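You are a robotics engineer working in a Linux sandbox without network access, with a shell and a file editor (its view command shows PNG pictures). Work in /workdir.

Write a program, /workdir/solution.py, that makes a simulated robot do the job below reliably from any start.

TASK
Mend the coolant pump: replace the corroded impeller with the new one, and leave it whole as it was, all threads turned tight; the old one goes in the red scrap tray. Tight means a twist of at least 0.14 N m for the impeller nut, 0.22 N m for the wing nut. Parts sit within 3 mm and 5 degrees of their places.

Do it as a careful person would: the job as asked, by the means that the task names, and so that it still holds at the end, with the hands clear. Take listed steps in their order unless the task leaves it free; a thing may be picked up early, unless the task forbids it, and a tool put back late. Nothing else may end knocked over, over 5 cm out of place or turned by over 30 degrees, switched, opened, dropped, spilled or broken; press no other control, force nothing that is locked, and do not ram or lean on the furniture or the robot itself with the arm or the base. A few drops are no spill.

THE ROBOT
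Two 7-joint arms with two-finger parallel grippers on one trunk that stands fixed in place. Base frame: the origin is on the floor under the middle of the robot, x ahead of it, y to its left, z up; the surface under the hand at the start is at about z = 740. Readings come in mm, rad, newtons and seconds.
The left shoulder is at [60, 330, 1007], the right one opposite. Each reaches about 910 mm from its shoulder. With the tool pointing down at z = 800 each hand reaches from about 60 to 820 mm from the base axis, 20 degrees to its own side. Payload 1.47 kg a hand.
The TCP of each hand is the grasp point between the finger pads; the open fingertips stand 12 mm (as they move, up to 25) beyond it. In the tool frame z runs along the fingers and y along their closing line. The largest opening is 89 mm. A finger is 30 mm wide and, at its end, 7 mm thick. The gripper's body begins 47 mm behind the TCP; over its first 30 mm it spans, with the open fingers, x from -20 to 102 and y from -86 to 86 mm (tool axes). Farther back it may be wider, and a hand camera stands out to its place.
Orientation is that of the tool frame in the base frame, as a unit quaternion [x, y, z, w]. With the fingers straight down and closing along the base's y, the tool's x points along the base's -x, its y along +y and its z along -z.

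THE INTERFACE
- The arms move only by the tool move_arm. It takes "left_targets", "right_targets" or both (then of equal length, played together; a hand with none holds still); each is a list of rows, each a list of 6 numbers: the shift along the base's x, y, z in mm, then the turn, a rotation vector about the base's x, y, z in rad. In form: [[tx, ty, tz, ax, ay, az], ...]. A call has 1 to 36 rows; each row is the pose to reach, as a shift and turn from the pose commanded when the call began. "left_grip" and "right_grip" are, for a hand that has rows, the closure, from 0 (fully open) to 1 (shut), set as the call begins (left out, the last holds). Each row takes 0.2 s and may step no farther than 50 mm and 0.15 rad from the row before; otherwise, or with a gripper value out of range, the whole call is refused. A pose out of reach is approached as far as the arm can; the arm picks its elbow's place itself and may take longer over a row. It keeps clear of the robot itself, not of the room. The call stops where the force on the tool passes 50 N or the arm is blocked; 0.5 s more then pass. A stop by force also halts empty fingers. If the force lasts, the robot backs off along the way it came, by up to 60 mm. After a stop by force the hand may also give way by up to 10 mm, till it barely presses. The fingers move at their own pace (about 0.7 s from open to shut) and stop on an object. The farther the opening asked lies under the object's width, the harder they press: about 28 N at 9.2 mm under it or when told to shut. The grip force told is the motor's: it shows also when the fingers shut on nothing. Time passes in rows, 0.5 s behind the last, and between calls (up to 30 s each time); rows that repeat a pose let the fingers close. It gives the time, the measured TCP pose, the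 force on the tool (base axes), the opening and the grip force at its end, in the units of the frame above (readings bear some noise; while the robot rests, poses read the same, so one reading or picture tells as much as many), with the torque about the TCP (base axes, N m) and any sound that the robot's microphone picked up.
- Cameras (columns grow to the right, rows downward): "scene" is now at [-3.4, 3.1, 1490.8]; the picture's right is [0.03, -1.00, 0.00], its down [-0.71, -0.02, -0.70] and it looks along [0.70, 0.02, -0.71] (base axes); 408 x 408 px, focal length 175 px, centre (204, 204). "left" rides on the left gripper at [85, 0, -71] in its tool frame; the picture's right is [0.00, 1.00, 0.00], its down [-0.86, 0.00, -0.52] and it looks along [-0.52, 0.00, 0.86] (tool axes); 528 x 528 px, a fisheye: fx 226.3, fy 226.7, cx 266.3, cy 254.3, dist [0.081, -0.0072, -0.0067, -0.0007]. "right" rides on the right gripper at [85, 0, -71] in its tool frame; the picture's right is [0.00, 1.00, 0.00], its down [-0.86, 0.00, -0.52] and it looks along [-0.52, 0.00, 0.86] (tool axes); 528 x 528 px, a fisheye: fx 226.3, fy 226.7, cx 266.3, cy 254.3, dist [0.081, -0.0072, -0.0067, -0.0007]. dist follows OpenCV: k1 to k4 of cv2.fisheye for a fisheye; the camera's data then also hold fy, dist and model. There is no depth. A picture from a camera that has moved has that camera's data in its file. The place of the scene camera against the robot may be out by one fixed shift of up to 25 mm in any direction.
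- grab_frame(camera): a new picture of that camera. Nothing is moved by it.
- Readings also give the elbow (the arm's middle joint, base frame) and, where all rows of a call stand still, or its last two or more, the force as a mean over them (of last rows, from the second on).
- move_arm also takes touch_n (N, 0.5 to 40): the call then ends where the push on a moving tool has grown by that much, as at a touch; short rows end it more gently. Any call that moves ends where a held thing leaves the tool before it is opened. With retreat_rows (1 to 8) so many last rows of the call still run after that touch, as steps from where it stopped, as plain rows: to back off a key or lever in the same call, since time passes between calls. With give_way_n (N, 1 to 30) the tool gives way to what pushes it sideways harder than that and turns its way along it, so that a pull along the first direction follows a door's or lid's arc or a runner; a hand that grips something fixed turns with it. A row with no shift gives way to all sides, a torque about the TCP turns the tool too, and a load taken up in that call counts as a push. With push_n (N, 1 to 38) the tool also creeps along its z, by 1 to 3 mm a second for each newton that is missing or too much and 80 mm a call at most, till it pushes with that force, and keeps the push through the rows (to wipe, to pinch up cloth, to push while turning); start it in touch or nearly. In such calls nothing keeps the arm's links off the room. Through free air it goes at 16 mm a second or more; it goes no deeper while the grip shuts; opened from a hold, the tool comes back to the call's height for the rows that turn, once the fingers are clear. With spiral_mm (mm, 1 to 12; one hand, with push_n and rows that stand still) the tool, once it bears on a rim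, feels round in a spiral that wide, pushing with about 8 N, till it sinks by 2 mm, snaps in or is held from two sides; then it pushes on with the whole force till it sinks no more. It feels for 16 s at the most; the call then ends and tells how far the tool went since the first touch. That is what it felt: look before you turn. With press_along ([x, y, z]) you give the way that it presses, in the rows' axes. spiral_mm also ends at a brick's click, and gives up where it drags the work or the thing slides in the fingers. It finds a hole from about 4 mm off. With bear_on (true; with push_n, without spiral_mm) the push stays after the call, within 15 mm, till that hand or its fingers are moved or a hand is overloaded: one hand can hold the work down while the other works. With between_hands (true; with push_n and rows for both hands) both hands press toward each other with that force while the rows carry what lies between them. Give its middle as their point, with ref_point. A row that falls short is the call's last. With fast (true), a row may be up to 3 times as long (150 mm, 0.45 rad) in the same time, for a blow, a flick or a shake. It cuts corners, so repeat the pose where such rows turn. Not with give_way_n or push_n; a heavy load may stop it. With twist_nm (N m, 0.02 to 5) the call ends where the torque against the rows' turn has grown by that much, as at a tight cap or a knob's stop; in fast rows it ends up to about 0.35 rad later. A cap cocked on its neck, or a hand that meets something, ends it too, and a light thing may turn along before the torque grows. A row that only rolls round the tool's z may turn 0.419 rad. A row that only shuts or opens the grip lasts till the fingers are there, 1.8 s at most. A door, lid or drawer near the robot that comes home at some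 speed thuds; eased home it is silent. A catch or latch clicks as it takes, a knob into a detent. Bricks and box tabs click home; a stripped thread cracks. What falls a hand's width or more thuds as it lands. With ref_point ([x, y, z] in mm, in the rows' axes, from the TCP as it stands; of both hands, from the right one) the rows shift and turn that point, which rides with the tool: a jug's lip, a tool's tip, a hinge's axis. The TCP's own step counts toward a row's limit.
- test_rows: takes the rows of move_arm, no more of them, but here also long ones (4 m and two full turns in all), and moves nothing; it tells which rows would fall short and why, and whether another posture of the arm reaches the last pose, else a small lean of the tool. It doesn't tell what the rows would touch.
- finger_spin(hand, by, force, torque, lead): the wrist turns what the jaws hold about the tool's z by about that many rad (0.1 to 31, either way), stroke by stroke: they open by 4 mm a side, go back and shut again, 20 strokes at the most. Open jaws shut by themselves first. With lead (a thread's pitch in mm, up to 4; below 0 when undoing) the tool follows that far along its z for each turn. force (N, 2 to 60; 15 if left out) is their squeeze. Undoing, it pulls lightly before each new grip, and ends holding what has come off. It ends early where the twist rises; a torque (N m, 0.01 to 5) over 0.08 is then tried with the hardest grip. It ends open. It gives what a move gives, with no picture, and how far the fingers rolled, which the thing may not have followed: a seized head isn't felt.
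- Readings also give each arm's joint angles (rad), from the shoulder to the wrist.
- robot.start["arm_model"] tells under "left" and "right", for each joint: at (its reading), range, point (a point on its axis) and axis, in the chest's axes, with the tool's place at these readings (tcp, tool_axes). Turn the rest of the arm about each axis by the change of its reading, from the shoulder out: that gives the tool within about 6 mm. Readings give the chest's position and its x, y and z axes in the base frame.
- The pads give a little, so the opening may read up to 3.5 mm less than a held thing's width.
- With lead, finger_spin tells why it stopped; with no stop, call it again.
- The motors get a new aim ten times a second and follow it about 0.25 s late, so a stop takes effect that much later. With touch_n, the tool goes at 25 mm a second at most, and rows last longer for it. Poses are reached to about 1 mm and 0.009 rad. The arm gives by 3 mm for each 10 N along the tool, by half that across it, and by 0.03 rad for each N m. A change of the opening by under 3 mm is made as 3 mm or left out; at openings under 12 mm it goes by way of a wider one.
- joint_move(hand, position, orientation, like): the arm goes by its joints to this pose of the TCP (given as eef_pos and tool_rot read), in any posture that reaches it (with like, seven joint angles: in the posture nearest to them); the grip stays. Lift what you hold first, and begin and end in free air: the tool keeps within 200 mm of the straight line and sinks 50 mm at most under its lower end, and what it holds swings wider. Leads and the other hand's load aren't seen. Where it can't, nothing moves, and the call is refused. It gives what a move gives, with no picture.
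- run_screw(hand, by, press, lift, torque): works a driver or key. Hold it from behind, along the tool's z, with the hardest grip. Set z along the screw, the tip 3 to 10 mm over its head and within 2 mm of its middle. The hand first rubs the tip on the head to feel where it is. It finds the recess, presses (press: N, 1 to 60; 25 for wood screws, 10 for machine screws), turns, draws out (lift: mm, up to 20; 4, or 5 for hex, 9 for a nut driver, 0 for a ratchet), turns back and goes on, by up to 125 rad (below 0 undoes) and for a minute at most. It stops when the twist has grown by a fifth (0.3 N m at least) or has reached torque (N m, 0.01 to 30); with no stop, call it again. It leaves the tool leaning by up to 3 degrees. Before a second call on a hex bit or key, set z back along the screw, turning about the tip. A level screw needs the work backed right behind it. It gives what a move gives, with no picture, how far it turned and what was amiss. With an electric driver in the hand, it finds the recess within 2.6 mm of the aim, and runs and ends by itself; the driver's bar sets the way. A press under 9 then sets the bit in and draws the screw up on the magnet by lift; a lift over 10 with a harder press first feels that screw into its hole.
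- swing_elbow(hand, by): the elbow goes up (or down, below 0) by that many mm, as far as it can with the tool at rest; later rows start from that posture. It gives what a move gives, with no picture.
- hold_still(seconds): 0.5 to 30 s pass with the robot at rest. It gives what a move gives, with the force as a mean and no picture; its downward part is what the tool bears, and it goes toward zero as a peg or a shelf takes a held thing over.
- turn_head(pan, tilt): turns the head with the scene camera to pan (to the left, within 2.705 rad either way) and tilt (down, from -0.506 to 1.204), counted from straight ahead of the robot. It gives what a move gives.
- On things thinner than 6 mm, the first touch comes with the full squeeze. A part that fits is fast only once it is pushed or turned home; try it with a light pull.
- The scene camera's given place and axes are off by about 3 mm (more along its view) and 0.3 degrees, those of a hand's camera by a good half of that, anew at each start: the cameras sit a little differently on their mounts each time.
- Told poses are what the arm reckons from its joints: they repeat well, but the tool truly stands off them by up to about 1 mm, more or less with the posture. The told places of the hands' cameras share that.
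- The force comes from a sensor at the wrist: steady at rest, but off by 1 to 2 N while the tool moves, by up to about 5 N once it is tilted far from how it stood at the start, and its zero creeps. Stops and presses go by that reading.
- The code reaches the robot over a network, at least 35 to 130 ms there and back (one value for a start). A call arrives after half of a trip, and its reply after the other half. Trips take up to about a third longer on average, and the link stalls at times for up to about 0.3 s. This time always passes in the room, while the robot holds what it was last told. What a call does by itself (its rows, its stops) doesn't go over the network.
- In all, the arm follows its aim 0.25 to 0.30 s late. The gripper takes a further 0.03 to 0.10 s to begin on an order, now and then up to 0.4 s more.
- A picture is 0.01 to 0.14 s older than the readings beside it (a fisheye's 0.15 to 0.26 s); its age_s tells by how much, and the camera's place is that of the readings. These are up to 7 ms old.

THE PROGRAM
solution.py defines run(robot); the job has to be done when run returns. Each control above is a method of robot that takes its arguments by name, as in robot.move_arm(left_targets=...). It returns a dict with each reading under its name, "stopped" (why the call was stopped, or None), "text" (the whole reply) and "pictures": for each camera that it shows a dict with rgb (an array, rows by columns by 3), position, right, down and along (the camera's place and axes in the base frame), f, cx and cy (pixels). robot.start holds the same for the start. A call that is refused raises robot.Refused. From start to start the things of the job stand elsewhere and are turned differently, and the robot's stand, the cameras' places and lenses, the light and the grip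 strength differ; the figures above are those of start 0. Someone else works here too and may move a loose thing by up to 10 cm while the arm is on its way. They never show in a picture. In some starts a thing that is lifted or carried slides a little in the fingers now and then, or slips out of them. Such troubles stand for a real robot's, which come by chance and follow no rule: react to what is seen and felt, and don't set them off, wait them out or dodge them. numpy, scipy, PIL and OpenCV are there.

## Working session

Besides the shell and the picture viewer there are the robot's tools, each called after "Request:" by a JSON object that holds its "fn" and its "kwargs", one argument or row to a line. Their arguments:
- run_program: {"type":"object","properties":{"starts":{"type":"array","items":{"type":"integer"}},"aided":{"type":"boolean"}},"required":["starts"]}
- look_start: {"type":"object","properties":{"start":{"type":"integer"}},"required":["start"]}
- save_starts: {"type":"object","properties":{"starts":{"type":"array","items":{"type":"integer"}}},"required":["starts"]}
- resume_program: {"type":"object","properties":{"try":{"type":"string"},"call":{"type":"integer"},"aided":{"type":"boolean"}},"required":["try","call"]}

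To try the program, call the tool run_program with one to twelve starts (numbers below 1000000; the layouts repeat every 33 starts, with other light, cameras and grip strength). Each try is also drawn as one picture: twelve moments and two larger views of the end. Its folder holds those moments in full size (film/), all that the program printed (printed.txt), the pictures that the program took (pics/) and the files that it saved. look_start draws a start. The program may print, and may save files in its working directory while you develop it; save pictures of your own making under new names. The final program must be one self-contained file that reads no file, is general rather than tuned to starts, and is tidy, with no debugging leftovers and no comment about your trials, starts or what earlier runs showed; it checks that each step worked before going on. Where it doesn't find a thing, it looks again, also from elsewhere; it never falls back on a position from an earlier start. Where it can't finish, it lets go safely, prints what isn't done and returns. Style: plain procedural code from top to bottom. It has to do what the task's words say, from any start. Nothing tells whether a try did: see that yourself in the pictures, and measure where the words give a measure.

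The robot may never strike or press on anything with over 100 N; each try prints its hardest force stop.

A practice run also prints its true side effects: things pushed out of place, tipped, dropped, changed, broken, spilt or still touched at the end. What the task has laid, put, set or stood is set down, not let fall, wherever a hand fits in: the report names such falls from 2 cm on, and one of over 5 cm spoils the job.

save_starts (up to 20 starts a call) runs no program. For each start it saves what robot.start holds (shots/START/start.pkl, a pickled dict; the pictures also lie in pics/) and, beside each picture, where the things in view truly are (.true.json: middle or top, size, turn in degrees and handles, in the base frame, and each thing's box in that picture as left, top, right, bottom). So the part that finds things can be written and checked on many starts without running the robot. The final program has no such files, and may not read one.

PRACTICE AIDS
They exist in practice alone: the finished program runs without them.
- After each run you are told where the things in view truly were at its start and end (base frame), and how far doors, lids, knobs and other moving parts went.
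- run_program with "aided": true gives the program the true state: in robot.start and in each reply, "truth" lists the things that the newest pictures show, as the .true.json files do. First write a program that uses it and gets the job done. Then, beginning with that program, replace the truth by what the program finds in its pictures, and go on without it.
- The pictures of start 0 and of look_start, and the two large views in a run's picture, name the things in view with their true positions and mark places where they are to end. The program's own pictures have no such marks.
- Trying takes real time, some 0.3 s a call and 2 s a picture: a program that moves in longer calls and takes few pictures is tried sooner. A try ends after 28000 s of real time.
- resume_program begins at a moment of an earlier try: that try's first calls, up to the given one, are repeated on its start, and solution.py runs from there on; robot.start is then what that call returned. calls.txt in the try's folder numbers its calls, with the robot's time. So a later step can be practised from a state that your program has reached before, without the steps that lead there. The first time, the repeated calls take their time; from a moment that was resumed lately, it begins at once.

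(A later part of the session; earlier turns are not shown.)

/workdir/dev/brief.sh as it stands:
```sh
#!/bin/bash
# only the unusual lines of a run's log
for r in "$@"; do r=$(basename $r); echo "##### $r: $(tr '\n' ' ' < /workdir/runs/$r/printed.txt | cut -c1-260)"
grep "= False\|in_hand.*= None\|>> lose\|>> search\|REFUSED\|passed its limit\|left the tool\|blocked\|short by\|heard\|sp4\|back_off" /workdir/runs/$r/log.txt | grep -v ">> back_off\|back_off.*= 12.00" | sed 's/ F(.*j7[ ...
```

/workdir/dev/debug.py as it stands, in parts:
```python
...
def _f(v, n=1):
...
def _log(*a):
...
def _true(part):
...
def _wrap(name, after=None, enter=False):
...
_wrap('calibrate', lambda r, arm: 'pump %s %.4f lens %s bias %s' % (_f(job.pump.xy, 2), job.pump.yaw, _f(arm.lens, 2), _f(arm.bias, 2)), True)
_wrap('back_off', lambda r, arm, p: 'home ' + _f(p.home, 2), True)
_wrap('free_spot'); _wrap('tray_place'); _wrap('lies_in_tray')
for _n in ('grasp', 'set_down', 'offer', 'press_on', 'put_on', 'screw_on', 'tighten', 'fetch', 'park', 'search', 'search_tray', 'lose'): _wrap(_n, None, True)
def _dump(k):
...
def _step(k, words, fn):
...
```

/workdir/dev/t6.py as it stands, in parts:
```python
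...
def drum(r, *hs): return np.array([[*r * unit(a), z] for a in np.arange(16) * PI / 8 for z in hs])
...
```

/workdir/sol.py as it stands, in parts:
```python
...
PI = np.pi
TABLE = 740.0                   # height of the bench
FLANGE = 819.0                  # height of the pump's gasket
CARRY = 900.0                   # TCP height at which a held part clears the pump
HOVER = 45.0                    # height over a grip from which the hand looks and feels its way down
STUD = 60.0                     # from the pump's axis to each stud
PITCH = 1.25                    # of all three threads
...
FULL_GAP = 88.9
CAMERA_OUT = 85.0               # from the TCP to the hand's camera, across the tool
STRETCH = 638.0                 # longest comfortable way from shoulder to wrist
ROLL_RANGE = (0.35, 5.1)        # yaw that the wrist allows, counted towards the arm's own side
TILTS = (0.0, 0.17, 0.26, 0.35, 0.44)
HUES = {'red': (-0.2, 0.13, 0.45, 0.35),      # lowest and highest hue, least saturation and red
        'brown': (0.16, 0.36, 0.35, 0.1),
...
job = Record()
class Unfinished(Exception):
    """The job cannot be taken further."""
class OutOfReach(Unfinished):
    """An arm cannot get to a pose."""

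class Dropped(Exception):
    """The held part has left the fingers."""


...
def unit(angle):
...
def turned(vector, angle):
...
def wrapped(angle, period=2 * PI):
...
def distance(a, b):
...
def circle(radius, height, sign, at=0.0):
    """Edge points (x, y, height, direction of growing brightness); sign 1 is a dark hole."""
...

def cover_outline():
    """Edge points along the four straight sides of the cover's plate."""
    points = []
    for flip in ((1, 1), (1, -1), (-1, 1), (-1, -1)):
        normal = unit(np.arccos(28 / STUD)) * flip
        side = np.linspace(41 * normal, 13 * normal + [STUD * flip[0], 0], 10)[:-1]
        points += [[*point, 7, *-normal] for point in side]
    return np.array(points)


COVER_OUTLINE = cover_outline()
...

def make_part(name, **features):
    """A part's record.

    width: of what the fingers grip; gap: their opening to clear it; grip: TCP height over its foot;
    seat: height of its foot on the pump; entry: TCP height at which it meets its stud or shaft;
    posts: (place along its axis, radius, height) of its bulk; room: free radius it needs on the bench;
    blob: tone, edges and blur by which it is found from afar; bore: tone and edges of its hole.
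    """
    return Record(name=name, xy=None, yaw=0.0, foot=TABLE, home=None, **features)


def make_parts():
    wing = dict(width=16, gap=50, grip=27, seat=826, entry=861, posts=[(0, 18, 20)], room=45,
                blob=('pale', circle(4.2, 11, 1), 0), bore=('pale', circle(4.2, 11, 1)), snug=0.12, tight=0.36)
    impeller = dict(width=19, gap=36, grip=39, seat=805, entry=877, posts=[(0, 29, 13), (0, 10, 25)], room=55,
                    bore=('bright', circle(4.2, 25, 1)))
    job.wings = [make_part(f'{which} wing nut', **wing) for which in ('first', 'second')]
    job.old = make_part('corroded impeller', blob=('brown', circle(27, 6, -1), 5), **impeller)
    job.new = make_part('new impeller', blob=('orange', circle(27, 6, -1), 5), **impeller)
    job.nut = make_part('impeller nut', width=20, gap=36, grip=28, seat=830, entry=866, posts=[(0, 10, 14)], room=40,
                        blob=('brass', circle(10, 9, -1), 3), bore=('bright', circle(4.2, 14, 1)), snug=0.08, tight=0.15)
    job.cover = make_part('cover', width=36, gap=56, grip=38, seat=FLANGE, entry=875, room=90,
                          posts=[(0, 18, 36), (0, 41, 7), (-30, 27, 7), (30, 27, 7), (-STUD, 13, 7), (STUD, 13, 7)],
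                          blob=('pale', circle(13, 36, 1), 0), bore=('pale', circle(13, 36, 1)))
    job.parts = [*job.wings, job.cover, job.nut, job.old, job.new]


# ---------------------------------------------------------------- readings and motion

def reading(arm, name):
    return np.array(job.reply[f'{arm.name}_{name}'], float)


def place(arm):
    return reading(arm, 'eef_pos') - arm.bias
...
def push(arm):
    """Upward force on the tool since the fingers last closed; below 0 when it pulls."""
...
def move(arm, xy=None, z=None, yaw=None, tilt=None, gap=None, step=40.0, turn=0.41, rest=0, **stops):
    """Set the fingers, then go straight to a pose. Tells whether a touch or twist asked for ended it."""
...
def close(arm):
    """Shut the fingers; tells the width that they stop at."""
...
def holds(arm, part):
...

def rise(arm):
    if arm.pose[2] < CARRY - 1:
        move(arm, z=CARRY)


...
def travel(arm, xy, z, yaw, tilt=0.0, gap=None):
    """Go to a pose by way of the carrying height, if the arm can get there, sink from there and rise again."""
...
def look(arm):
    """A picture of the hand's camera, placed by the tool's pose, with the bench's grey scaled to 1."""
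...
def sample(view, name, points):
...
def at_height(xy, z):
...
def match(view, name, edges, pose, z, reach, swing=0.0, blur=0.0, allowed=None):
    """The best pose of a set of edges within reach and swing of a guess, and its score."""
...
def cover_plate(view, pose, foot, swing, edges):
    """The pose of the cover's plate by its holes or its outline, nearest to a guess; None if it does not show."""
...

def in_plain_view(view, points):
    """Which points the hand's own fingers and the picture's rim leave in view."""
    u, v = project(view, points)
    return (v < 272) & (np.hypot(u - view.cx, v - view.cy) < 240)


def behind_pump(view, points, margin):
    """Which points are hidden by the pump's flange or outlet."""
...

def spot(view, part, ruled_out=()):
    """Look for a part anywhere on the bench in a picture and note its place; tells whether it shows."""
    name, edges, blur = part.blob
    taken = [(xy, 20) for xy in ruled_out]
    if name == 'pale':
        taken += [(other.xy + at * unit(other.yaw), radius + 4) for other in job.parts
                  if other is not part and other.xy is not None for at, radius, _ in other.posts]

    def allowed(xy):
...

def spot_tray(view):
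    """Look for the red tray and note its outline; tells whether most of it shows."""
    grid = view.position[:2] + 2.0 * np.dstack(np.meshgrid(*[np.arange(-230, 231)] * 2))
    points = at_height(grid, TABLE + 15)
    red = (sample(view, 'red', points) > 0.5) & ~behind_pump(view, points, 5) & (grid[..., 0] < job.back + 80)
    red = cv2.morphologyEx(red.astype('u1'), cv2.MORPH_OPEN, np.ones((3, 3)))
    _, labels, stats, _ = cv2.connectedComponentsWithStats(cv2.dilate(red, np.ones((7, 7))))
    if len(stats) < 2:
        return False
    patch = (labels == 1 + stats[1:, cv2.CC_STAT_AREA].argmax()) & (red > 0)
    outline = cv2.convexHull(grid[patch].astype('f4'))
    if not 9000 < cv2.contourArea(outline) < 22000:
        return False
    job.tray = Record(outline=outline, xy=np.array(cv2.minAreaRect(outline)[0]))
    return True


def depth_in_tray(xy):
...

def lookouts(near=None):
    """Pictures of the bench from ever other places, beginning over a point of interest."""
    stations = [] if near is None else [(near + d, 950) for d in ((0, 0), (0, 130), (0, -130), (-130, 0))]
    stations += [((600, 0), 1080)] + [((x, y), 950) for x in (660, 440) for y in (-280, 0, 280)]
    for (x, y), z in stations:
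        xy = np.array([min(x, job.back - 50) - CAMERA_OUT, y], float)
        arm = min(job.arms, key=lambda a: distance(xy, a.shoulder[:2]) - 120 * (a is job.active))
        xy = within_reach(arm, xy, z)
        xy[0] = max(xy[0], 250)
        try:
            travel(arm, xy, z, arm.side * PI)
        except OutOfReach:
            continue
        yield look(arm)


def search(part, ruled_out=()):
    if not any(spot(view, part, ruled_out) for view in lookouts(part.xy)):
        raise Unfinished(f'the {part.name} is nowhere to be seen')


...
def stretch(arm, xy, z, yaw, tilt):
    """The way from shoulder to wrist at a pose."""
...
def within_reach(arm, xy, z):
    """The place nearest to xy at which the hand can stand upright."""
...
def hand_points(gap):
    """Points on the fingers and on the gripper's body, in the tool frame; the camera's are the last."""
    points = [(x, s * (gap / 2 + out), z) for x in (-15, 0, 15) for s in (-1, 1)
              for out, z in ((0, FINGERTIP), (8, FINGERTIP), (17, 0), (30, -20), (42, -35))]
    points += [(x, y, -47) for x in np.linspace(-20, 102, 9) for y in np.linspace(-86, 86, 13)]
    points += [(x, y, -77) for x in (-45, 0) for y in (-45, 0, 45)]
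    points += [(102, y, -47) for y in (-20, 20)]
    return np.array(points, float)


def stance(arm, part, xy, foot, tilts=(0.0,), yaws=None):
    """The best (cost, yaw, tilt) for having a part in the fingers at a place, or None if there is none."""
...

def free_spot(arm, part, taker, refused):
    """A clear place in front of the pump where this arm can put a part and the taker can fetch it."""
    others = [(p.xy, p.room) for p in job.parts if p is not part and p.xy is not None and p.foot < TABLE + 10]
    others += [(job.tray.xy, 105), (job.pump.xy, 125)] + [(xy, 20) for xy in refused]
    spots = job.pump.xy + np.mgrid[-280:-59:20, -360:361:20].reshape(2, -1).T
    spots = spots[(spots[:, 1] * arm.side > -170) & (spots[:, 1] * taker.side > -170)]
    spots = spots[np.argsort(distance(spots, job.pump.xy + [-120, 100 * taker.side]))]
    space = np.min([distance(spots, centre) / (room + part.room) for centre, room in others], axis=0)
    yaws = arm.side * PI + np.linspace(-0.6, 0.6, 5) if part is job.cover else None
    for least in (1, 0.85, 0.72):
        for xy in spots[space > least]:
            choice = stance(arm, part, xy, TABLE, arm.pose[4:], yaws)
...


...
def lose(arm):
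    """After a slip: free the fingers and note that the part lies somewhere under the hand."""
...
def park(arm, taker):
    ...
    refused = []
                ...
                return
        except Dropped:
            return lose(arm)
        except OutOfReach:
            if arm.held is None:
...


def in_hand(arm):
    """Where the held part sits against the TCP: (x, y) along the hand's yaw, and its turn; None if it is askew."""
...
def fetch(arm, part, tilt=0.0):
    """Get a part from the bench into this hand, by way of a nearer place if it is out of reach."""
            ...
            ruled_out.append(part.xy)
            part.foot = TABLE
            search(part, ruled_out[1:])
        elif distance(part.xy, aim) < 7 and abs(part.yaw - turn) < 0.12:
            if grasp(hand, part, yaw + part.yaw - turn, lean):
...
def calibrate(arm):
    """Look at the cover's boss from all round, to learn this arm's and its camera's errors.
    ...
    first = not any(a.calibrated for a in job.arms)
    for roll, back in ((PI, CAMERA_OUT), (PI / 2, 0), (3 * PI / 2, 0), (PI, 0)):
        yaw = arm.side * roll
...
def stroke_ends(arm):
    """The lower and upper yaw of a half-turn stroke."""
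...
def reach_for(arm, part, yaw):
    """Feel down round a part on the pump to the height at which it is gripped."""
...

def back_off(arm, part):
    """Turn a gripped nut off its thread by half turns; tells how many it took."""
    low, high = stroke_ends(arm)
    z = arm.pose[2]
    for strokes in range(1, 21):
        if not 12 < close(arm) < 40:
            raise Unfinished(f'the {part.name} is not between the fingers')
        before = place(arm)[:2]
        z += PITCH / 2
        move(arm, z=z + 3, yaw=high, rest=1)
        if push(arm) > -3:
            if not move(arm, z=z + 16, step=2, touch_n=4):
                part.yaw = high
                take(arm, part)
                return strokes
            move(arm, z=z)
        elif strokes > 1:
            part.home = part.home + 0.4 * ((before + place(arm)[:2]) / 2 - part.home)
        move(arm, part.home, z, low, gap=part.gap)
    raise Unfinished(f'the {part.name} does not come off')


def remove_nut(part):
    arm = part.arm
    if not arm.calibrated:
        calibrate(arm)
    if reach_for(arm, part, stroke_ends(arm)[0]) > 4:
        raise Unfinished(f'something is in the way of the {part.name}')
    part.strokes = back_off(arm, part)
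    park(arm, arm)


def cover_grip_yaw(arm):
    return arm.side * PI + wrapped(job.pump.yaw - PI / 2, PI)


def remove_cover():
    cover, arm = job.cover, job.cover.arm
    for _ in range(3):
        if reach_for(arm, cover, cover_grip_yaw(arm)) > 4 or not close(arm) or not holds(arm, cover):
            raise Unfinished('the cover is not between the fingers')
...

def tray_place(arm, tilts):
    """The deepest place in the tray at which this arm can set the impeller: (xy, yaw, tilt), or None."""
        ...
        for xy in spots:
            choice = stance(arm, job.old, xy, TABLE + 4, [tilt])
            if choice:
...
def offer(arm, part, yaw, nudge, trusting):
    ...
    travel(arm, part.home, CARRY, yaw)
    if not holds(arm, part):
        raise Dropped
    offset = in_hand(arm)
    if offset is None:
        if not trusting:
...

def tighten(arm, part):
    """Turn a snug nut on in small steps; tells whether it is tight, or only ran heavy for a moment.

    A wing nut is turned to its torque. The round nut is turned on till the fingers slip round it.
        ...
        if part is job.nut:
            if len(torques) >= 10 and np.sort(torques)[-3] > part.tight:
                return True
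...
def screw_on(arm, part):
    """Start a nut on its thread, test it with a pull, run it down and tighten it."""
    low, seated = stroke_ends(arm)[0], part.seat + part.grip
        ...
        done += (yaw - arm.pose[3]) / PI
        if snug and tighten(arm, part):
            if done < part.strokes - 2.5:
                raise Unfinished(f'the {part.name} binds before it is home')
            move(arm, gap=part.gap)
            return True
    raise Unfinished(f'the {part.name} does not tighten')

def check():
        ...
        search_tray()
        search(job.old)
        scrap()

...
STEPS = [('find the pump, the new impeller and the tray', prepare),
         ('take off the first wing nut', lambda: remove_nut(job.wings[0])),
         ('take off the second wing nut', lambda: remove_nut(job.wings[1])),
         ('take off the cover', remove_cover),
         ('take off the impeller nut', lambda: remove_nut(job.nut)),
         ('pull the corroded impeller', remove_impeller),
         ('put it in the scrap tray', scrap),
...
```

```bash
cd /workdir && python3 - <<'E'
s=open('sol.py').read()
def rep(old,new,cnt=1):
    global s
    assert s.count(old)>=1, old
    s=s.replace(old,new)
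def between(a,b,new):
    global s
    i=s.index(a); j=s.index(b,i)
    s=s[:i]+new+s[j:]

rep("TILTS = (0.0, 0.17, 0.26, 0.35, 0.44)\n","""TILTS = (0.0, 0.17, 0.26, 0.35, 0.44)         # for reaching far
STEEPEST = 1.1                  # tilt at which the wrist still clears the bench
ALL_ROUND = ((PI, CAMERA_OUT), (PI / 2, 0), (3 * PI / 2, 0), (PI, 0))       # yaw and offset of four views
""")
rep('''class Dropped(Exception):''','''class Missing(Unfinished):
    """A part is not on the bench."""


class Dropped(Exception):''')
rep('''def cover_outline():''','''def drum(radius, *heights):
    return np.array([[*radius * unit(k * PI / 8), z] for k in range(16) for z in heights])


def wing_blade(side):
    corners = ((6, 1.5), (15, 8), (18, 15), (16, 20), (11, 20), (6, 10))
    return np.array([(x, side * out, z) for out, z in corners for x in (-2.25, 2.25)])


def cover_outline():''')
between('def make_part(name','# ---------------------------------------------------------------- readings','''def make_part(name, **features):
    """A part's record.

    width: of what the fingers grip; gap: their opening to clear it; grip: TCP height over its foot;
    seat: height of its foot on the pump; entry: TCP height at which it meets its stud or shaft;
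    posts: (place along its axis, radius, height) of its bulk; room: free radius it needs on the bench;
    blob: tone, edges and blur by which it is found from afar; bore: tone and edges of its hole.
    Nuts also have solids: their convex pieces; waist: the height at which they are widest;
    rests: (lean, roll) in which they can lie; snug and tight: torques.
    """
    return Record(**{'name': name, 'xy': None, 'yaw': 0.0, 'foot': TABLE, 'solids': None, 'strokes': 0, **features})


def make_parts():
    wing = dict(width=16, gap=50, grip=27, seat=826, entry=861, posts=[(0, 18, 20)], room=45,
                blob=('pale', circle(4.2, 11, 1), 0), bore=('pale', circle(4.2, 11, 1)), snug=0.12, tight=0.36,
                solids=[drum(7.8, 0, 11), drum(4.1, 0), drum(4.1, 11), wing_blade(1), wing_blade(-1)], waist=15,
                rests=[(0, 0), (PI / 2, 0.35), (PI / 2, -0.35), (2.11, 0), (PI, 0)])
    impeller = dict(width=19, gap=36, grip=39, seat=805, entry=877, posts=[(0, 29, 13), (0, 10, 25)], room=55,
                    bore=('bright', circle(4.2, 25, 1)))
    job.wings = [make_part(f'{which} wing nut', **wing) for which in ('first', 'second')]
    job.old = make_part('corroded impeller', blob=('brown', circle(27, 6, -1), 5), **impeller)
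    job.new = make_part('new impeller', blob=('orange', circle(27, 6, -1), 5), **impeller)
    job.nut = make_part('impeller nut', width=20, gap=36, grip=28, seat=830, entry=866, posts=[(0, 10, 14)], room=40,
                        blob=('brass', circle(10, 9, -1), 3), bore=('bright', circle(4.2, 14, 1)), snug=0.08, tight=0.15,
                        solids=[drum(10, 2, 14), drum(7, 0, 2), drum(4.1, 0), drum(4.1, 14)], waist=7,
                        rests=[(0, 0), (PI / 2, 0)])
    job.cover = make_part('cover', width=36, gap=56, grip=38, seat=FLANGE, entry=875, room=90,
                          posts=[(0, 18, 36), (0, 41, 7), (-30, 27, 7), (30, 27, 7), (-STUD, 13, 7), (STUD, 13, 7)],
                          blob=('pale', circle(13, 36, 1), 0), bore=('pale', circle(13, 36, 1)))
    job.parts = [*job.wings, job.cover, job.nut, job.old, job.new]


''')
rep('''def rise(arm):
    if arm.pose[2] < CARRY - 1:
        move(arm, z=CARRY)
''','''def check_load(arm):
    if reading(arm, 'finger_gap') < 2.5:
        raise Dropped


def rise(arm):
    if arm.pose[2] < CARRY - 1:
        move(arm, z=CARRY)
    if arm.pose[4] > TILTS[-1]:
        move(arm, tilt=0.0)
''')
rep('''def in_plain_view(view, points):''','''def from_above(view, xy, count, pixel, z):
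    """A grid round xy at height z, and the logarithm of the picture's brightness on it."""
    grid = xy + pixel * np.dstack(np.meshgrid(*[np.arange(-count, count + 1)] * 2))
    return grid, np.log(sample(view, 'pale', at_height(grid, z)) + 0.1)


def edge_field(image, floor):
    """The direction of the edges in an image, whichever side of them is brighter."""
    slope = cv2.Sobel(image, -1, 1, 0) + 1j * cv2.Sobel(image, -1, 0, 1)
    field = slope ** 2 / (np.abs(slope) ** 2 + floor ** 2)
    return np.dstack([field.real, field.imag]).astype('f4')


def sketch(view, solids, xy, count, pixel):
    """The edges that solids show to the camera, drawn on a grid round xy on the bench."""
    image = np.zeros((2 * count + 1,) * 2, 'u1')
    far_first = sorted(solids, key=lambda solid: -distance(solid.mean(0), view.position))
    for solid, grey in zip(far_first, (255, 90, 170, 250, 130)):
        rays = solid - view.position
        flat = view.position[:2] + rays[:, :2] * (TABLE - view.position[2]) / rays[:, 2:]
        corners = (16 * ((flat - xy) / pixel + count)).astype('i4')
        cv2.fillConvexPoly(image, cv2.convexHull(corners), grey, cv2.LINE_AA, 4)
    field = edge_field(cv2.GaussianBlur(image / np.float32(255), (0, 0), 0.7), 1.0)
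    return field / np.linalg.norm(field, axis=2).sum()


def repose(views, nut, xy, reach):
    """How a nut near xy most likely lies: the place of its waist, its lean and the yaw of a hand that would right it."""
    pixel, size, count = 0.7, 45, int(reach / 0.7)
    fields = [edge_field(from_above(view, xy, size + count, pixel, TABLE)[1], 0.25) for view in views]
    best = Record(score=-1.0)
    for lean, roll in nut.rests:
        for yaw in np.arange(36 if lean else 18) * PI / 18:
            turn = Rotation.from_euler('ZYZ', [yaw, -lean, roll])
            solids = [turn.apply(solid - [0, 0, nut.waist]) for solid in nut.solids]
            solids = [solid + [*xy, TABLE - np.vstack(solids)[:, 2].min()] for solid in solids]
            scores = np.mean([cv2.matchTemplate(field, sketch(view, solids, xy, size, pixel), cv2.TM_CCORR)
                              for view, field in zip(views, fields)], axis=0)
            _, score, _, at = cv2.minMaxLoc(scores)
            if score > best.score:
                best = Record(score=score, xy=xy + pixel * (np.array(at) - count), lean=lean, yaw=yaw)
    return best


def in_plain_view(view, points):''')
between('def spot(view, part','def spot_tray','''def spot_wing(view, part, allowed):
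    """Find a wing nut, upright or not, among the specks of a picture."""
    grid, image = from_above(view, view.position[:2], 160, 1.5, TABLE + 8)
    detail = cv2.GaussianBlur(np.abs(image - cv2.GaussianBlur(image, (0, 0), 1.5)), (0, 0), 5)
    specks = grid[(detail == cv2.dilate(detail, np.ones((11, 11)))) & (detail > 0.03)]
    specks = [xy for xy in specks[allowed(specks)] if depth_in_tray(xy) < -18 and xy[0] > job.pump.xy[0] - 365
              and np.abs(turned(xy - job.pump.xy, -job.pump.yaw)).max() > 62]
    specks = sorted(specks, key=lambda xy: distance(xy, part.xy))[:10]
    best = max((repose([view], part, xy, 10) for xy in specks), key=lambda lie: lie.score, default=None)
    if best is None or best.score < 0.28:
        return False
    part.xy = best.xy
    return True


def spot(view, part, ruled_out=()):
    """Look for a part anywhere on the bench in a picture and note its place; tells whether it shows."""
    name, edges, blur = part.blob
    taken = [(xy, 20) for xy in ruled_out]
    if name == 'pale':
        taken += [(other.xy + at * unit(other.yaw), radius + 4) for other in job.parts
                  if other is not part and other.xy is not None for at, radius, _ in other.posts]

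    def allowed(xy):
        points = at_height(xy, part.foot + edges[0, 2])
        good = in_plain_view(view, points) & (xy[:, 0] < job.back) & (np.abs(xy[:, 1]) < 560)
        if job.pump is not None:
            good &= ~behind_pump(view, points, 3)
        for centre, radius in taken:
            good &= distance(xy, centre) > radius
        return good

    if part in job.wings:
        return spot_wing(view, part, allowed)
    reach = min(1.1 * (view.position[2] - part.foot), 420)
    for _ in range(8):
        pose, score = match(view, name, edges, np.r_[view.position[:2], 0], part.foot, reach, 0, blur, allowed)
        if score < (0.2 if part is job.cover else 0.3):
            break
        found = np.r_[pose[:2], part.yaw]
        if part is job.cover:
            found = cover_plate(view, found, part.foot, PI / 2, COVER_OUTLINE)
        if found is not None:
            part.xy, part.yaw = pose[:2], found[2]
            return True
        taken.append((pose[:2], 12))
    return False


''')
rep('''def lookouts(near=None):''','''def nearest_arm(xy):
    return min(job.arms, key=lambda arm: distance(xy, arm.shoulder[:2]) - 120 * (arm is job.active))


def lookouts(near=None):''')
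rep("        arm = min(job.arms, key=lambda a: distance(xy, a.shoulder[:2]) - 120 * (a is job.active))\n","        arm = nearest_arm(xy)\n")
rep("raise Unfinished(f'the {part.name} is nowhere to be seen')","raise Missing(f'the {part.name} is nowhere to be seen')")
rep('''def search(part, ruled_out=()):''','''def views_round(xy):
    """Pictures of one place from all sides."""
    arm, views = nearest_arm(xy), []
    for roll, back in ALL_ROUND:
        yaw = arm.side * roll
        try:
            travel(arm, within_reach(arm, xy + back * unit(yaw), CARRY), CARRY, yaw, gap=FULL_GAP)
        except OutOfReach:
            continue
        views.append(look(arm))
    if not views:
        raise OutOfReach('no hand gets near enough to look')
    return views


def search(part, ruled_out=()):''')
rep('''    """Points on the fingers and on the gripper's body, in the tool frame; the camera's are the last."""''','''    """Points on the fingers, the gripper's body and the wrist, in the tool frame; the camera's are the last."""''')
rep("    points += [(x, y, -77) for x in (-45, 0) for y in (-45, 0, 45)]\n","    points += [(x, y, z) for x, z in ((0, -77), (-45, -77), (-60, -160), (-130, -247)) for y in (-45, 0, 45)]\n")
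between('def free_spot(','def in_hand(arm)','''def parking_yaws(arm, xy, tilt):
    """The cover is put down across the bench; a steeply tilted hand has to point away from its shoulder."""
    if tilt > TILTS[-1]:
        out = xy - arm.shoulder[:2]
        return [arm.side * PI + np.arctan2(out[1], out[0])] if np.linalg.norm(out) > 430 else []
    return arm.side * PI + np.linspace(-0.6, 0.6, 5) if arm.held is job.cover else None


def free_spot(arm, taker, tilt, refused):
    """A clear place in front of the pump, and a yaw, at which this arm can put its part for the taker to fetch."""
    part = arm.held
    others = [(p.xy, p.room) for p in job.parts if p is not part and p.xy is not None and p.foot < TABLE + 10]
    others += [(job.tray.xy, 105), (job.pump.xy, 125)] + [(xy, 20) for xy in refused]
    spots = job.pump.xy + np.mgrid[-280:-59:20, -400:401:20].reshape(2, -1).T
    spots = spots[(spots[:, 1] * arm.side > -170) & (spots[:, 1] * taker.side > -170)]
    spots = spots[np.argsort(distance(spots, job.pump.xy + [-120, 100 * taker.side]))]
    space = np.min([distance(spots, centre) / (room + part.room) for centre, room in others], axis=0)
    for least in (1, 0.85, 0.72):
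        for xy in spots[space > least]:
            choice = stance(arm, part, xy, TABLE, [tilt], parking_yaws(arm, xy, tilt))
            if choice and choice[0] < 15 / least ** 2 + 120 * tilt:
                if stretch(taker, xy, CARRY, 0, 0) < STRETCH - 40 * least:
                    return xy, choice[1]
    raise Unfinished(f'there is no room to put down the {part.name}')


# ---------------------------------------------------------------- handling parts on the bench

def take(arm, part):
    arm.held, part.xy = part, None
    part.grip_yaw = part.yaw - arm.pose[3]


def let_go(arm, foot):
    part, arm.held = arm.held, None
    part.xy, part.yaw, part.foot = arm.pose[:2].copy(), arm.pose[3] + part.grip_yaw, foot
    move(arm, gap=part.gap)


def set_down(arm, xy, foot, yaw, tilt):
    """Lower the held part till it stands and let go; keeps it if it meets nothing at that height."""
    z = foot + arm.held.grip
    if tilt > TILTS[-1]:
        travel(arm, xy, CARRY, yaw)
    travel(arm, xy, z + HOVER, yaw, tilt)
    check_load(arm)
    if move(arm, z=z + 18, step=5, touch_n=4) or not move(arm, z=z - 7, step=2, touch_n=3):
        return False
    let_go(arm, foot)
    move(arm, z=z + HOVER)
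    return True


def park(arm, taker, tilt=None, yaw=None):
    """Put the held part on the bench, within the taker's reach."""
    part, tilt, refused = arm.held, arm.pose[4] if tilt is None else tilt, []
    for _ in range(8):
        xy, easy_yaw = free_spot(arm, taker, tilt, refused)
        try:
            if set_down(arm, xy, TABLE, easy_yaw if yaw is None else yaw, tilt):
                return
        except Dropped:
            return recover(arm, part)
        except OutOfReach:
            if arm.held is None:
                return
        refused.append(xy)
    raise Unfinished(f'the {part.name} cannot be put down')


def turn_over(nut, lie):
    """Grip a fallen nut by its waist and lay it down tilted towards upright, or else so that it can be next time."""
    for yaws in (lie.yaw + np.arange(-2, 2) * 2 * PI, lie.yaw + np.arange(-2, 2) * 2 * PI + PI, None):
        options = [(stance(a, nut, lie.xy, TABLE, yaws=yaws), a) for a in job.arms]
        options = [option for option in options if option[0]]
        if options:
            break
    else:
        raise Unfinished(f'the {nut.name} lies where no hand gets at it')
    (_, yaw, _), arm = min(options, key=lambda option: option[0][0] - 20 * (option[1] is job.active))
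    travel(arm, lie.xy, TABLE + nut.grip + HOVER, yaw, gap=nut.gap - 2)
    move(arm, z=TABLE + nut.grip + 2, step=5, touch_n=4) or move(arm, z=TABLE + 15, step=1.5, touch_n=3)
    move(arm, z=arm.pose[2] + 2)
    if arm.pose[2] > TABLE + nut.grip + 3 or close(arm) < 8:
        move(arm, z=CARRY, gap=nut.gap)
        return
    take(arm, nut)
    off = wrapped(lie.yaw - yaw)
    if abs(off) < 0.2:
        park(arm, arm, lie.lean - PI / 2 if PI / 2 < lie.lean < PI else STEEPEST)
    else:
        park(arm, arm, 0.0, arm.side * PI - np.clip(off, -PI / 2, PI / 2))
    rise(arm)


def find(part, ruled_out=()):
    """Search the bench for a part that is not where it was left; a nut that has fallen over is stood up again."""
    ruled_out = list(ruled_out)
    for _ in range(14):
        part.foot = TABLE
        search(part, ruled_out)
        if depth_in_tray(part.xy) > 0:
            part.foot = TRAY
        if part.solids is None:
            return
        lie = repose(views_round(part.xy), part, part.xy, 16)
        if lie.score < 0.28:
            ruled_out.append(part.xy)
            continue
        part.xy, part.yaw = lie.xy, lie.yaw + PI / 2
        if not lie.lean:
            return
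        try:
            turn_over(part, lie)
        except OutOfReach:
            pass
    raise Unfinished(f'the {part.name} cannot be stood up again')


def recover(arm, part):
    """After a slip, get the part to stand on the bench; if it is not there, it may be back on its stud or shaft."""
    print(f'The {part.name} slipped out of the fingers.')
    arm.held, part.xy = None, arm.pose[:2].copy()
    move(arm, gap=part.gap)
    rise(arm)
    try:
        find(part)
    except Missing:
        put_aside(part)


''')
rep("FLANGE = 819.0 ","TRAY = 744.0                    # height of the scrap tray's floor\nFLANGE = 819.0 ")
s=s.replace("TABLE + 4,","TRAY,")
rep('''            part.foot = TABLE
            search(part, ruled_out[1:])
''','''            find(part, ruled_out[1:])
''')
rep("for roll, back in ((PI, CAMERA_OUT), (PI / 2, 0), (3 * PI / 2, 0), (PI, 0)):","for roll, back in ALL_ROUND:")
between('def back_off(','def tray_place','''def back_off(arm, part):
    """Turn a nut between the fingers off its thread by half turns, counting them, and keep it in the hand."""
    low, high = stroke_ends(arm)
    z = arm.pose[2]
    for strokes in range(1, 21):
        if not 12 < close(arm) < 40:
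            raise Unfinished(f'the {part.name} is not between the fingers')
        before = place(arm)[:2]
        z += PITCH / 2
        part.strokes = max(part.strokes, strokes)
        move(arm, z=z + 3, yaw=high, rest=1)
        if push(arm) > -3:
            if not move(arm, z=z + 16, step=2, touch_n=4):
                part.yaw = high
                return take(arm, part)
            move(arm, z=z)
        elif strokes > 1:
            part.home = part.home + 0.4 * ((before + place(arm)[:2]) / 2 - part.home)
        move(arm, part.home, z, low, gap=part.gap)
    raise Unfinished(f'the {part.name} does not come off')


def unscrew(arm, part):
    if reach_for(arm, part, stroke_ends(arm)[0]) > 4:
        raise Unfinished(f'something is in the way of the {part.name}')
    back_off(arm, part)


def cover_grip_yaw(arm):
    return arm.side * PI + wrapped(job.pump.yaw - PI / 2, PI)


def lift_cover(arm, cover):
    for _ in range(3):
        raised = reach_for(arm, cover, cover_grip_yaw(arm))
        close(arm)
        if not holds(arm, cover):
            raise Unfinished('the cover is not between the fingers')
        cover.yaw = job.pump.yaw
        take(arm, cover)
        if not move(arm, z=cover.entry + 8 + raised, step=3, touch_n=10):
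            return
        move(arm, z=cover.seat + cover.grip, step=3, touch_n=6)
        let_go(arm, cover.seat)
    raise Unfinished('the cover does not lift off')


def wring_off(arm, impeller):
    """Wring an impeller up its shaft: turning it to and fro breaks the friction."""
    job.old.home = job.new.home = job.cover.home = job.nut.home
    ends = stroke_ends(arm)
    reach_for(arm, impeller, ends[0])
    close(arm)
    if not holds(arm, impeller):
        raise Unfinished(f'the {impeller.name} is not between the fingers')
    take(arm, impeller)
    for stroke in range(1, 25):
        move(arm, z=arm.pose[2] + 5 * (push(arm) > -11), yaw=ends[stroke % 2])
        if arm.pose[2] > impeller.entry + 4 and push(arm) > -2.5:
            return
    raise Unfinished(f'the {impeller.name} does not come off')


def take_off(part):
    """Take a part off the pump; it ends in the hand or, after a slip, on the bench."""
    arm = part.arm
    if not arm.calibrated:
        calibrate(arm)
    try:
        (unscrew if part.solids else lift_cover if part is job.cover else wring_off)(arm, part)
    except Dropped:
        recover(arm, part)


def put_aside(part):
    take_off(part)
    if part.arm.held:
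        park(part.arm, part.arm)


''')
rep("set_down(arm, xy, TRAY, yaw):","set_down(arm, xy, TRAY, yaw, tilt):")
rep('''        except Dropped:
            lose(arm)
        except OutOfReach:''','''        except Dropped:
            recover(arm, old)
        except OutOfReach:''')
rep('''    if not holds(arm, part):
        raise Dropped
    offset = in_hand(arm)
''','''    check_load(arm)
    if not holds(arm, part):
        return False
    offset = in_hand(arm)
''')
rep('''        except Dropped:
            lose(arm)
    raise Unfinished(f'the {part.name} does not go on')''','''        except Dropped:
            recover(arm, part)
    raise Unfinished(f'the {part.name} does not go on')''')
rep('''def tighten(arm, part):
    """Turn a snug nut on in small steps; tells whether it is tight, or only ran heavy for a moment.
''','''def tighten(arm, part, torque):
    """Turn a snug nut on in small steps; tells whether it takes the torque, or only ran heavy for a moment.
''')
rep("> part.tight:","> torque:")
rep('''        if snug and tighten(arm, part):
            if done < part.strokes - 2.5:
                raise Unfinished(f'the {part.name} binds before it is home')
            move(arm, gap=part.gap)
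            return True
''','''        home = done > part.strokes - 2.5
        if snug and tighten(arm, part, part.tight if home else part.snug + 0.03):
            move(arm, gap=part.gap)
            if not home:
                move(arm, yaw=low)
                back_off(arm, part)
            return home
''')
rep('''"""Start a nut on its thread, test it with a pull, run it down and tighten it."""''','''"""Start a nut on its thread, test it with a pull, run it down and tighten it; one that binds is taken off again."""''')
rep("lambda: remove_nut(","lambda: put_aside(")
rep("remove_cover),","lambda: put_aside(job.cover)),")
rep("remove_impeller),","lambda: take_off(job.old)),")
rep("        search(job.old)\n","        find(job.old)\n")
open('sol.py','w').write(s)

d=open('dev/debug.py').read()
d=d.replace("'search_tray', 'lose')","'search_tray', 'recover', 'turn_over', 'find')").replace("lambda r, arm, p: 'home ' + _f(p.home, 2)","lambda r, arm, p: 'strokes %d home ' % p.strokes + _f(p.home, 2)")
d=d.replace("_wrap('free_spot');","_wrap('repose', lambda r, vs, p, *a: 'views %d score %.2f at %s lean %.0f yaw %.2f ' % (len(vs), r.score, _f(r.xy), np.degrees(r.lean), r.yaw) + (_true(p) if len(vs) > 1 else ''))\n_wrap('free_spot');")
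open('dev/debug.py','w').write(d)
E
sed -i 's/>> lose/>> recover\\|>> turn_over/; s/back_off\.\*= 12.00/strokes 12/' dev/brief.sh; python3 -c "import sol"; python3 -m pyflakes sol.py 2>/dev/null; grep -n "lose(" sol.py
```

```text
237:def close(arm):
783:    if arm.pose[2] > TABLE + nut.grip + 3 or close(arm) < 8:
870:        width = close(arm)
1018:        if not 12 < close(arm) < 40:
1048:        close(arm)
1065:    close(arm)
1230:    if not 12 < close(arm) < 40:
```

```bash
cd /workdir && cat > dev/h2.py <<'E'

# ---- harness: drop nuts, then recover them
_park = park
def park(arm, taker, tilt=None, yaw=None):
    r = _park(arm, taker, tilt, yaw)
    if tilt and tilt > 0.5: _log('@@ joints', job.reply[arm.name + '_joint angles'], job.reply[arm.name + '_elbow'])
    return r
def _tip():
    rng = np.random.default_rng(int(abs(job.robot.start['left_eef_pos'][0] * 10)))
    for part in (job.wings[0], job.nut, job.wings[1], job.wings[0], job.wings[1]):
        arm = part.arm
        fetch(arm, part)
        xy, yaw = free_spot(arm, arm, 0.8, [])
        tilt = rng.uniform(0.3, 0.8) if part is not job.nut else 0.95
        travel(arm, xy, CARRY, yaw); travel(arm, xy, 860 if part is not job.nut else 790, yaw, tilt)
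        _log('@@ DROP', part.name, tilt)
        recover(arm, part)
        _log('@@ DONE', part.name, _true(part))
STEPS[5:] = [_step(5, 'tip', _tip)]
E
cat sol.py dev/debug.py dev/h2.py > solution.py
```

```text
(no output)
```

Request:
{"fn": "run_program", "kwargs": {
  "starts": [274,275,276,277,278,279,280,281],
  "aided": true
}}

```text
start 274: the program ran to its end; ended at 537 s after 335 calls; force stops 0; side effects: none; picture: runs/031_start274/film.png
truly, at the start (base frame, mm): new impeller middle [711.0, -213.0, 753.0], turned 126.0 degrees; pump cover middle [635.0, 0.0, 837.0], turned -90.0 degrees; wing nut middle [635.0, 60.0, 836.0], turned -90.0 degrees; wing nut middle [635.0, -60.0, 836.0], turned -90.0 degrees; red scrap tray top [720.0, 230.0, 744.0], turned -90.0 degrees; scrap tray middle [720.0, 230.0, 752.0], turned -90.0 degrees
truly, at the end (base frame, mm): new impeller middle [711.0, -213.0, 753.0], turned 126.0 degrees; pump cover middle [455.0, 239.0, 758.0], turned -90.0 degrees; impeller nut middle [523.0, -117.0, 747.0], turned 125.0 degrees; wing nut middle [515.0, 91.0, 750.0], turned 148.0 degrees; wing nut middle [575.0, 160.0, 750.0], turned -97.0 degrees; corroded impeller middle [635.0, 0.0, 817.0], turned -90.0 degrees; red scrap tray top [720.0, 230.0, 744.0], turned -90.0 degrees; scrap tray middle [720.0, 230.0, 752.0], turned -90.0 degrees
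The first wing nut slipped out of the fingers.
Stopped: a part slipped out of the fingers.
Not done: tip.
The impeller nut slipped out of the fingers.

start 275: the program ran to its end; ended at 665 s after 477 calls; force stops 0; side effects: none; picture: runs/031_start275/film.png
truly, at the start (base frame, mm): new impeller middle [743.0, -124.0, 753.0], turned -89.0 degrees; pump cover middle [585.0, 50.0, 837.0], turned -90.0 degrees; impeller nut middle [585.0, 50.0, 837.0], turned -90.0 degrees; wing nut middle [585.0, 110.0, 836.0], turned -90.0 degrees; wing nut middle [585.0, -10.0, 836.0], turned -90.0 degrees; red scrap tray top [670.0, 280.0, 744.0], turned -90.0 degrees; scrap tray middle [670.0, 280.0, 752.0], turned -90.0 degrees
truly, at the end (base frame, mm): 
The first wing nut slipped out of the fingers.
The impeller nut slipped out of the fingers.
The second wing nut slipped out of the fingers.
The first wing nut slipped out of the fingers.
The second wing nut slipped out of the fingers.
Stopped: the second wing nut lies where no hand gets at it.
Not done: tip.

start 276: the program ran to its end; ended at 649 s after 489 calls; force stops 0; side effects: none; picture: runs/031_start276/film.png
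truly, at the start (base frame, mm): new impeller middle [600.0, -214.0, 753.0], turned 45.0 degrees; pump cover middle [585.0, 50.0, 837.0], turned -90.0 degrees; wing nut middle [585.0, 110.0, 836.0], turned -90.0 degrees; wing nut middle [585.0, -10.0, 836.0], turned -90.0 degrees; red scrap tray top [670.0, 280.0, 744.0], turned -90.0 degrees
truly, at the end (base frame, mm): new impeller middle [600.0, -214.0, 753.0], turned 45.0 degrees; pump cover middle [405.0, 289.0, 758.0], turned -90.0 degrees; impeller nut middle [429.0, 53.0, 747.0], turned -118.0 degrees; wing nut middle [452.0, -53.0, 750.0], turned -150.0 degrees; wing nut middle [369.0, -97.0, 750.0], turned 51.0 degrees; corroded impeller middle [585.0, 50.0, 817.0], turned -90.0 degrees; red scrap tray top [670.0, 280.0, 744.0], turned -90.0 degrees
The first wing nut slipped out of the fingers.
The impeller nut slipped out of the fingers.
The second wing nut slipped out of the fingers.
Stopped: the second wing nut lies where no hand gets at it.
Not done: tip.

start 277: the program ran to its end; ended at 1690 s after 1327 calls; force stops 0; side effects: none; picture: runs/031_start277/film.png
truly, at the start (base frame, mm): new impeller middle [783.0, -113.0, 753.0], turned 46.0 degrees; pump cover middle [635.0, -100.0, 837.0], turned -90.0 degrees; wing nut middle [635.0, -40.0, 836.0], turned -90.0 degrees; wing nut middle [635.0, -160.0, 836.0], turned -90.0 degrees; red scrap tray top [609.0, 26.0, 744.0], turned -171.0 degrees; scrap tray middle [609.0, 26.0, 752.0], turned -171.0 degrees
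truly, at the end (base frame, mm): new impeller middle [783.0, -113.0, 753.0], turned 46.0 degrees; pump cover middle [455.0, -339.0, 758.0], turned -90.0 degrees; impeller nut middle [481.0, -107.0, 747.0], turned -76.0 degrees; wing nut middle [514.0, -195.0, 750.0], turned 24.0 degrees; wing nut middle [583.0, -419.0, 750.0], turned -117.0 degrees; corroded impeller middle [635.0, -100.0, 817.0], turned -90.0 degrees; red scrap tray top [609.0, 26.0, 744.0], turned -171.0 degrees
The first wing nut slipped out of the fingers.
The impeller nut slipped out of the fingers.
The second wing nut slipped out of the fingers.
The second wing nut slipped out of the fingers.
The second wing nut slipped out of the fingers.
The first wing nut slipped out of the fingers.
The second wing nut slipped out of the fingers.
The pump is mended and the corroded impeller lies in the scrap tray.

start 278: the program ran to its end; ended at 808 s after 615 calls; force stops 0; side effects: none; picture: runs/031_start278/film.png
truly, at the start (base frame, mm): new impeller middle [498.0, 170.0, 753.0], turned 148.0 degrees; pump cover middle [585.0, 100.0, 837.0], turned -90.0 degrees; wing nut middle [585.0, 160.0, 836.0], turned -90.0 degrees; wing nut middle [585.0, 40.0, 836.0], turned -90.0 degrees; red scrap tray top [670.0, 330.0, 744.0], turned -90.0 degrees
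truly, at the end (base frame, mm): new impeller middle [498.0, 170.0, 753.0], turned 148.0 degrees; pump cover middle [466.0, 380.0, 758.0], turned -90.0 degrees; impeller nut middle [532.0, 257.0, 747.0], turned -31.0 degrees; wing nut middle [411.0, 14.0, 750.0], turned -120.0 degrees; wing nut middle [522.0, -161.0, 748.0], turned -2.0 degrees; corroded impeller middle [585.0, 100.0, 817.0], turned -90.0 degrees; red scrap tray top [670.0, 330.0, 744.0], turned -90.0 degrees; scrap tray middle [670.0, 330.0, 752.0], turned -90.0 degrees
The first wing nut slipped out of the fingers.
The impeller nut slipped out of the fingers.
The second wing nut slipped out of the fingers.
Stopped: the second wing nut lies where no hand gets at it.
Not done: tip.

start 279: the program ran to its end; ended at 662 s after 494 calls; force stops 0; side effects: none; picture: runs/031_start279/film.png
truly, at the start (base frame, mm): new impeller middle [770.0, -76.0, 753.0], turned -56.0 degrees; pump cover middle [635.0, 0.0, 837.0], turned -90.0 degrees; wing nut middle [635.0, 60.0, 836.0], turned -90.0 degrees; wing nut middle [635.0, -60.0, 836.0], turned -90.0 degrees; red scrap tray top [720.0, 230.0, 744.0], turned -90.0 degrees
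truly, at the end (base frame, mm): new impeller middle [770.0, -76.0, 753.0], turned -56.0 degrees; pump cover middle [454.0, 240.0, 758.0], turned -90.0 degrees; impeller nut middle [478.0, 2.0, 747.0], turned -129.0 degrees; wing nut middle [517.0, 92.0, 750.0], turned 159.0 degrees; wing nut middle [423.0, 74.0, 750.0], turned -114.0 degrees; corroded impeller middle [635.0, 0.0, 817.0], turned -90.0 degrees; red scrap tray top [720.0, 230.0, 744.0], turned -90.0 degrees
The first wing nut slipped out of the fingers.
The impeller nut slipped out of the fingers.
The second wing nut slipped out of the fingers.
The first wing nut slipped out of the fingers.
The second wing nut slipped out of the fingers.
The pump is mended and the corroded impeller lies in the scrap tray.

start 280: the program ran to its end; ended at 526 s after 391 calls; force stops 0; side effects: none; picture: runs/031_start280/film.png
truly, at the start (base frame, mm): new impeller middle [534.0, 74.0, 753.0], turned -143.0 degrees; pump cover middle [585.0, -50.0, 837.0], turned -90.0 degrees; impeller nut middle [585.0, -50.0, 837.0], turned -90.0 degrees; wing nut middle [585.0, 10.0, 836.0], turned -90.0 degrees; wing nut middle [585.0, -110.0, 836.0], turned -90.0 degrees; red scrap tray top [670.0, 180.0, 744.0], turned -90.0 degrees
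truly, at the end (base frame, mm): new impeller middle [534.0, 74.0, 753.0], turned -143.0 degrees; pump cover middle [404.0, -290.0, 758.0], turned -90.0 degrees; impeller nut middle [515.0, -92.0, 747.0], turned -102.0 degrees; wing nut middle [422.0, -56.0, 750.0], turned 20.0 degrees; wing nut middle [525.0, -209.0, 750.0], turned 117.0 degrees; corroded impeller middle [585.0, -50.0, 817.0], turned -90.0 degrees; red scrap tray top [670.0, 180.0, 744.0], turned -90.0 degrees
The impeller nut slipped out of the fingers.
The first wing nut slipped out of the fingers.
Stopped: the impeller nut lies where no hand gets at it.
Not done: tip.

start 281: the program ran to its end; ended at 679 s after 499 calls; force stops 0; side effects: none; picture: runs/031_start281/film.png
truly, at the start (base frame, mm): new impeller middle [619.0, -196.0, 753.0], turned -43.0 degrees; pump cover middle [585.0, -50.0, 837.0], turned -90.0 degrees; wing nut middle [585.0, 10.0, 836.0], turned -90.0 degrees; wing nut middle [585.0, -110.0, 836.0], turned -90.0 degrees; red scrap tray top [670.0, 180.0, 744.0], turned -90.0 degrees
truly, at the end (base frame, mm): new impeller middle [619.0, -196.0, 753.0], turned -43.0 degrees; pump cover middle [365.0, -270.0, 758.0], turned -90.0 degrees; impeller nut middle [422.0, -51.0, 747.0], turned -25.0 degrees; wing nut middle [511.0, -290.0, 750.0], turned 88.0 degrees; wing nut middle [501.0, -185.0, 750.0], turned 25.0 degrees; corroded impeller middle [585.0, -50.0, 817.0], turned -90.0 degrees; red scrap tray top [670.0, 180.0, 744.0], turned -90.0 degrees
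The first wing nut slipped out of the fingers.
The impeller nut slipped out of the fingers.
The second wing nut slipped out of the fingers.
The first wing nut slipped out of the fingers.
The second wing nut slipped out of the fingers.
The pump is mended and the corroded impeller lies in the scrap tray.
```

```bash
cd /workdir && cat > dev/rec.py <<'E'
import sys,re,glob,os
for d in sorted(glob.glob('/workdir/runs/%s*'%sys.argv[1])):
    L=open(d+'/log.txt').read().split('\n'); out=[]
    for i,l in enumerate(L):
        if l.startswith('@@ DROP'): out.append('\n  %s:'%l.split()[2][:3])
        elif 'repose' in l and 'views 1' not in l:
            m=re.search(r'score ([\d.-]+) at \(([-\d.]+) ([-\d.]+)\) lean (\d+)',l); x,y=float(m[2]),float(m[3])
            T=[(abs(float(a)-x)+abs(float(b)-y),t) for a,b,t in re.findall(r'T\(([-\d]+) ([-\d]+) \d+\) y\S+ t(\d+)',l)]
            t=min(T) if T else (99,'?')
            out.append('%s/%s(%s)'%(m[4],t[1] if t[0]<14 else 'X',m[1][1:]))
        elif l.startswith('>> turn_over'):
            g=next((x for x in L[i:i+16] if ' G0 ' in x),None)
            out.append('[g%s'%(re.search(r' g([\d.]+)',g)[1] if g else '-'))
        elif l.startswith('>> set_down') and out and out[-1].startswith('[g'): out.append('t'+l.split()[-1][:-1]+']')
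        elif 'left the tool' in l: out.append('LOST#'+l.split()[0][1:])
        elif 'leant' in l or 'blocked' in l: out.append('LEAN#'+l.split()[0][1:])
        elif 'short by' in l: out.append('short#'+l.split()[0][1:])
    print(os.path.basename(d),' '.join(out))
E
python3 dev/rec.py 031; grep -h "@@ joints" runs/031_*/log.txt | cut -c10- | head -40 | paste - - | cut -c1-200
```

```text
031_start274 
  fir: 0/0(.46) LOST#260 90/90(.55) [g19.6 t1.1] 0/0(.38)
031_start275 
  fir: 0/0(.51) 
  imp: 90/90(.63) [g20.2 t1.1] 0/0(.44) 
  sec: 0/0(.52) 
  fir: 0/0(.45) 
  sec: short#455 180/X(.56) [g- short#460 short#472 180/X(.61) [g-
031_start276 
  fir: 90/90(.32) [g36.1 t1.1] short#252 0/0(.47) 
  imp: 0/0(.53) 
  sec: 90/90(.44) [g35.6 t1.1] short#387 short#392 short#400 0/0(.24) 121/X(.35) [g-
031_start277 
  fir: 90/90(.42) [g36.0 t1.1] 0/0(.46) 
  imp: 0/0(.61) 
  sec: 180/180(.54) [g36.0 t0.0] 180/X(.53) [g36.0 t1.1] 90/90(.42) [g19.4 t0.0] 90/90(.40) [g20.2 t0.0] 90/90(.41) [g19.4 t0.0] 90/90(.38) [g20.2 t0.0] 90/90(.41) [g19.4 t0.0] 90/90(.40) [g20.2 t0.0] 90/90(.42) [g19.4 t0.0] 90/90(.41) [g20.2 t0.0] 90/90(.40) [g20.2 t0.0] 90/90(.41) [g19.4 t0.0] LOST#771 90/90(.43) [g20.2 t0.0] 90/90(.49) [g20.2 t0.0] 90/90(.47) [g19.4 t0.0] 90/90(.50) [g19.4 t0.0] 90/90(.51) [g20.2 t0.0] LOST#945 90/90(.46) [g36.0 t1.1] 0/0(.39) 0/0(.38) 0/0(.40) 
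  fir: 0/0(.41) 
  sec: 121/121(.46) [g36.0 t0.5] 121/121(.38) [g36.0 t0.5] 90/90(.35) [g0.0 90/90(.35) [g35.6 t1.1] short#1277 short#1288 0/0(.43)
031_start278 
  fir: 180/180(.51) [g36.0 t0.0] 180/180(.54) [g0.0 90/90(.47) [g20.1 t0.0] 90/90(.40) [g35.7 t1.1] 0/0(.52) 
  imp: 90/90(.47) [g13.9 t0.0] 90/90(.56) [g19.7 t1.1] 0/0(.68) 
  sec: 90/90(.25) 121/X(.20) 180/X(.30) [g-
031_start279 
  fir: 0/0(.53) 
  imp: 0/0(.60) 
  sec: 90/90(.50) [g36.0 t1.1] 0/0(.41) 
  fir: 0/0(.50) 
  sec: 90/90(.36) [g35.5 t1.1] 0/0(.46)
031_start280 LOST#193 0/180(.65) 
  fir: 0/0(.50) 0/180(.66) 90/X(.21) 90/X(.21) 90/X(.25) 90/X(.31) [g-
031_start281 
  fir: 0/0(.44) 
  imp: 0/0(.65) 
  sec: 0/0(.42) 
  fir: 121/121(.40) [g36.0 t0.5] 90/90(.40) [g36.0 t1.1] 0/0(.42) 
  sec: 0/0(.39)
 [2.635, -1.073, -2.149, 2.621, 0.155, -1.304, -0.894] [319.0, -422.9, 1121.1]	 [0.237, 0.675, 0.26, 2.751, 0.023, -1.365, -0.168] [273.1, -264.1, 1203.9]
 [2.377, -1.496, -1.857, 2.452, -2.896, 0.888, 1.496] [307.0, 497.0, 1014.0]	 [2.464, -1.529, -1.866, 2.524, -2.904, 0.899, 1.449] [319.9, 474.9, 1004.0]
 [0.607, 0.684, -0.318, 2.768, -0.033, -1.381, 0.209] [253.1, -216.0, 1203.1]	 [0.127, 0.661, 0.009, 2.576, 0.003, -1.192, -0.009] [279.1, -301.1, 1206.2]
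 [1.653, -1.55, -1.868, 2.525, -2.918, 0.909, 1.436] [134.0, -618.1, 998.0]	 [2.093, -1.504, -1.583, 2.667, -2.012, 1.204, 1.044] [251.1, -556.9, 1026.1]
 [2.1, -1.475, -1.583, 2.665, -2.007, 1.185, 1.059] [252.9, -554.9, 1034.0]	 [1.405, -1.396, -1.862, 2.508, -2.906, 0.88, 1.595] [62.0, -624.8, 1043.1]
 [0.461, 0.677, 0.271, 2.742, 0.028, -1.358, -0.183] [254.1, 217.8, 1204.0]	 [-0.103, 0.674, 0.251, 2.723, 0.024, -1.337, -0.171] [282.9, 340.0, 1204.0]
 [0.349, 0.677, -0.031, 2.503, -0.005, -1.136, 0.019] [272.0, 255.0, 1202.0]	 [0.332, 0.681, 0.274, 2.82, 0.021, -1.435, -0.185] [267.1, 244.0, 1203.0]
 [0.129, 0.113, -0.052, 2.751, -0.051, -0.265, 0.033] [145.0, -321.9, 1292.1]	 [-0.311, 0.716, 0.401, 2.786, 0.042, -1.41, -0.272] [283.9, -380.2, 1196.1]
```

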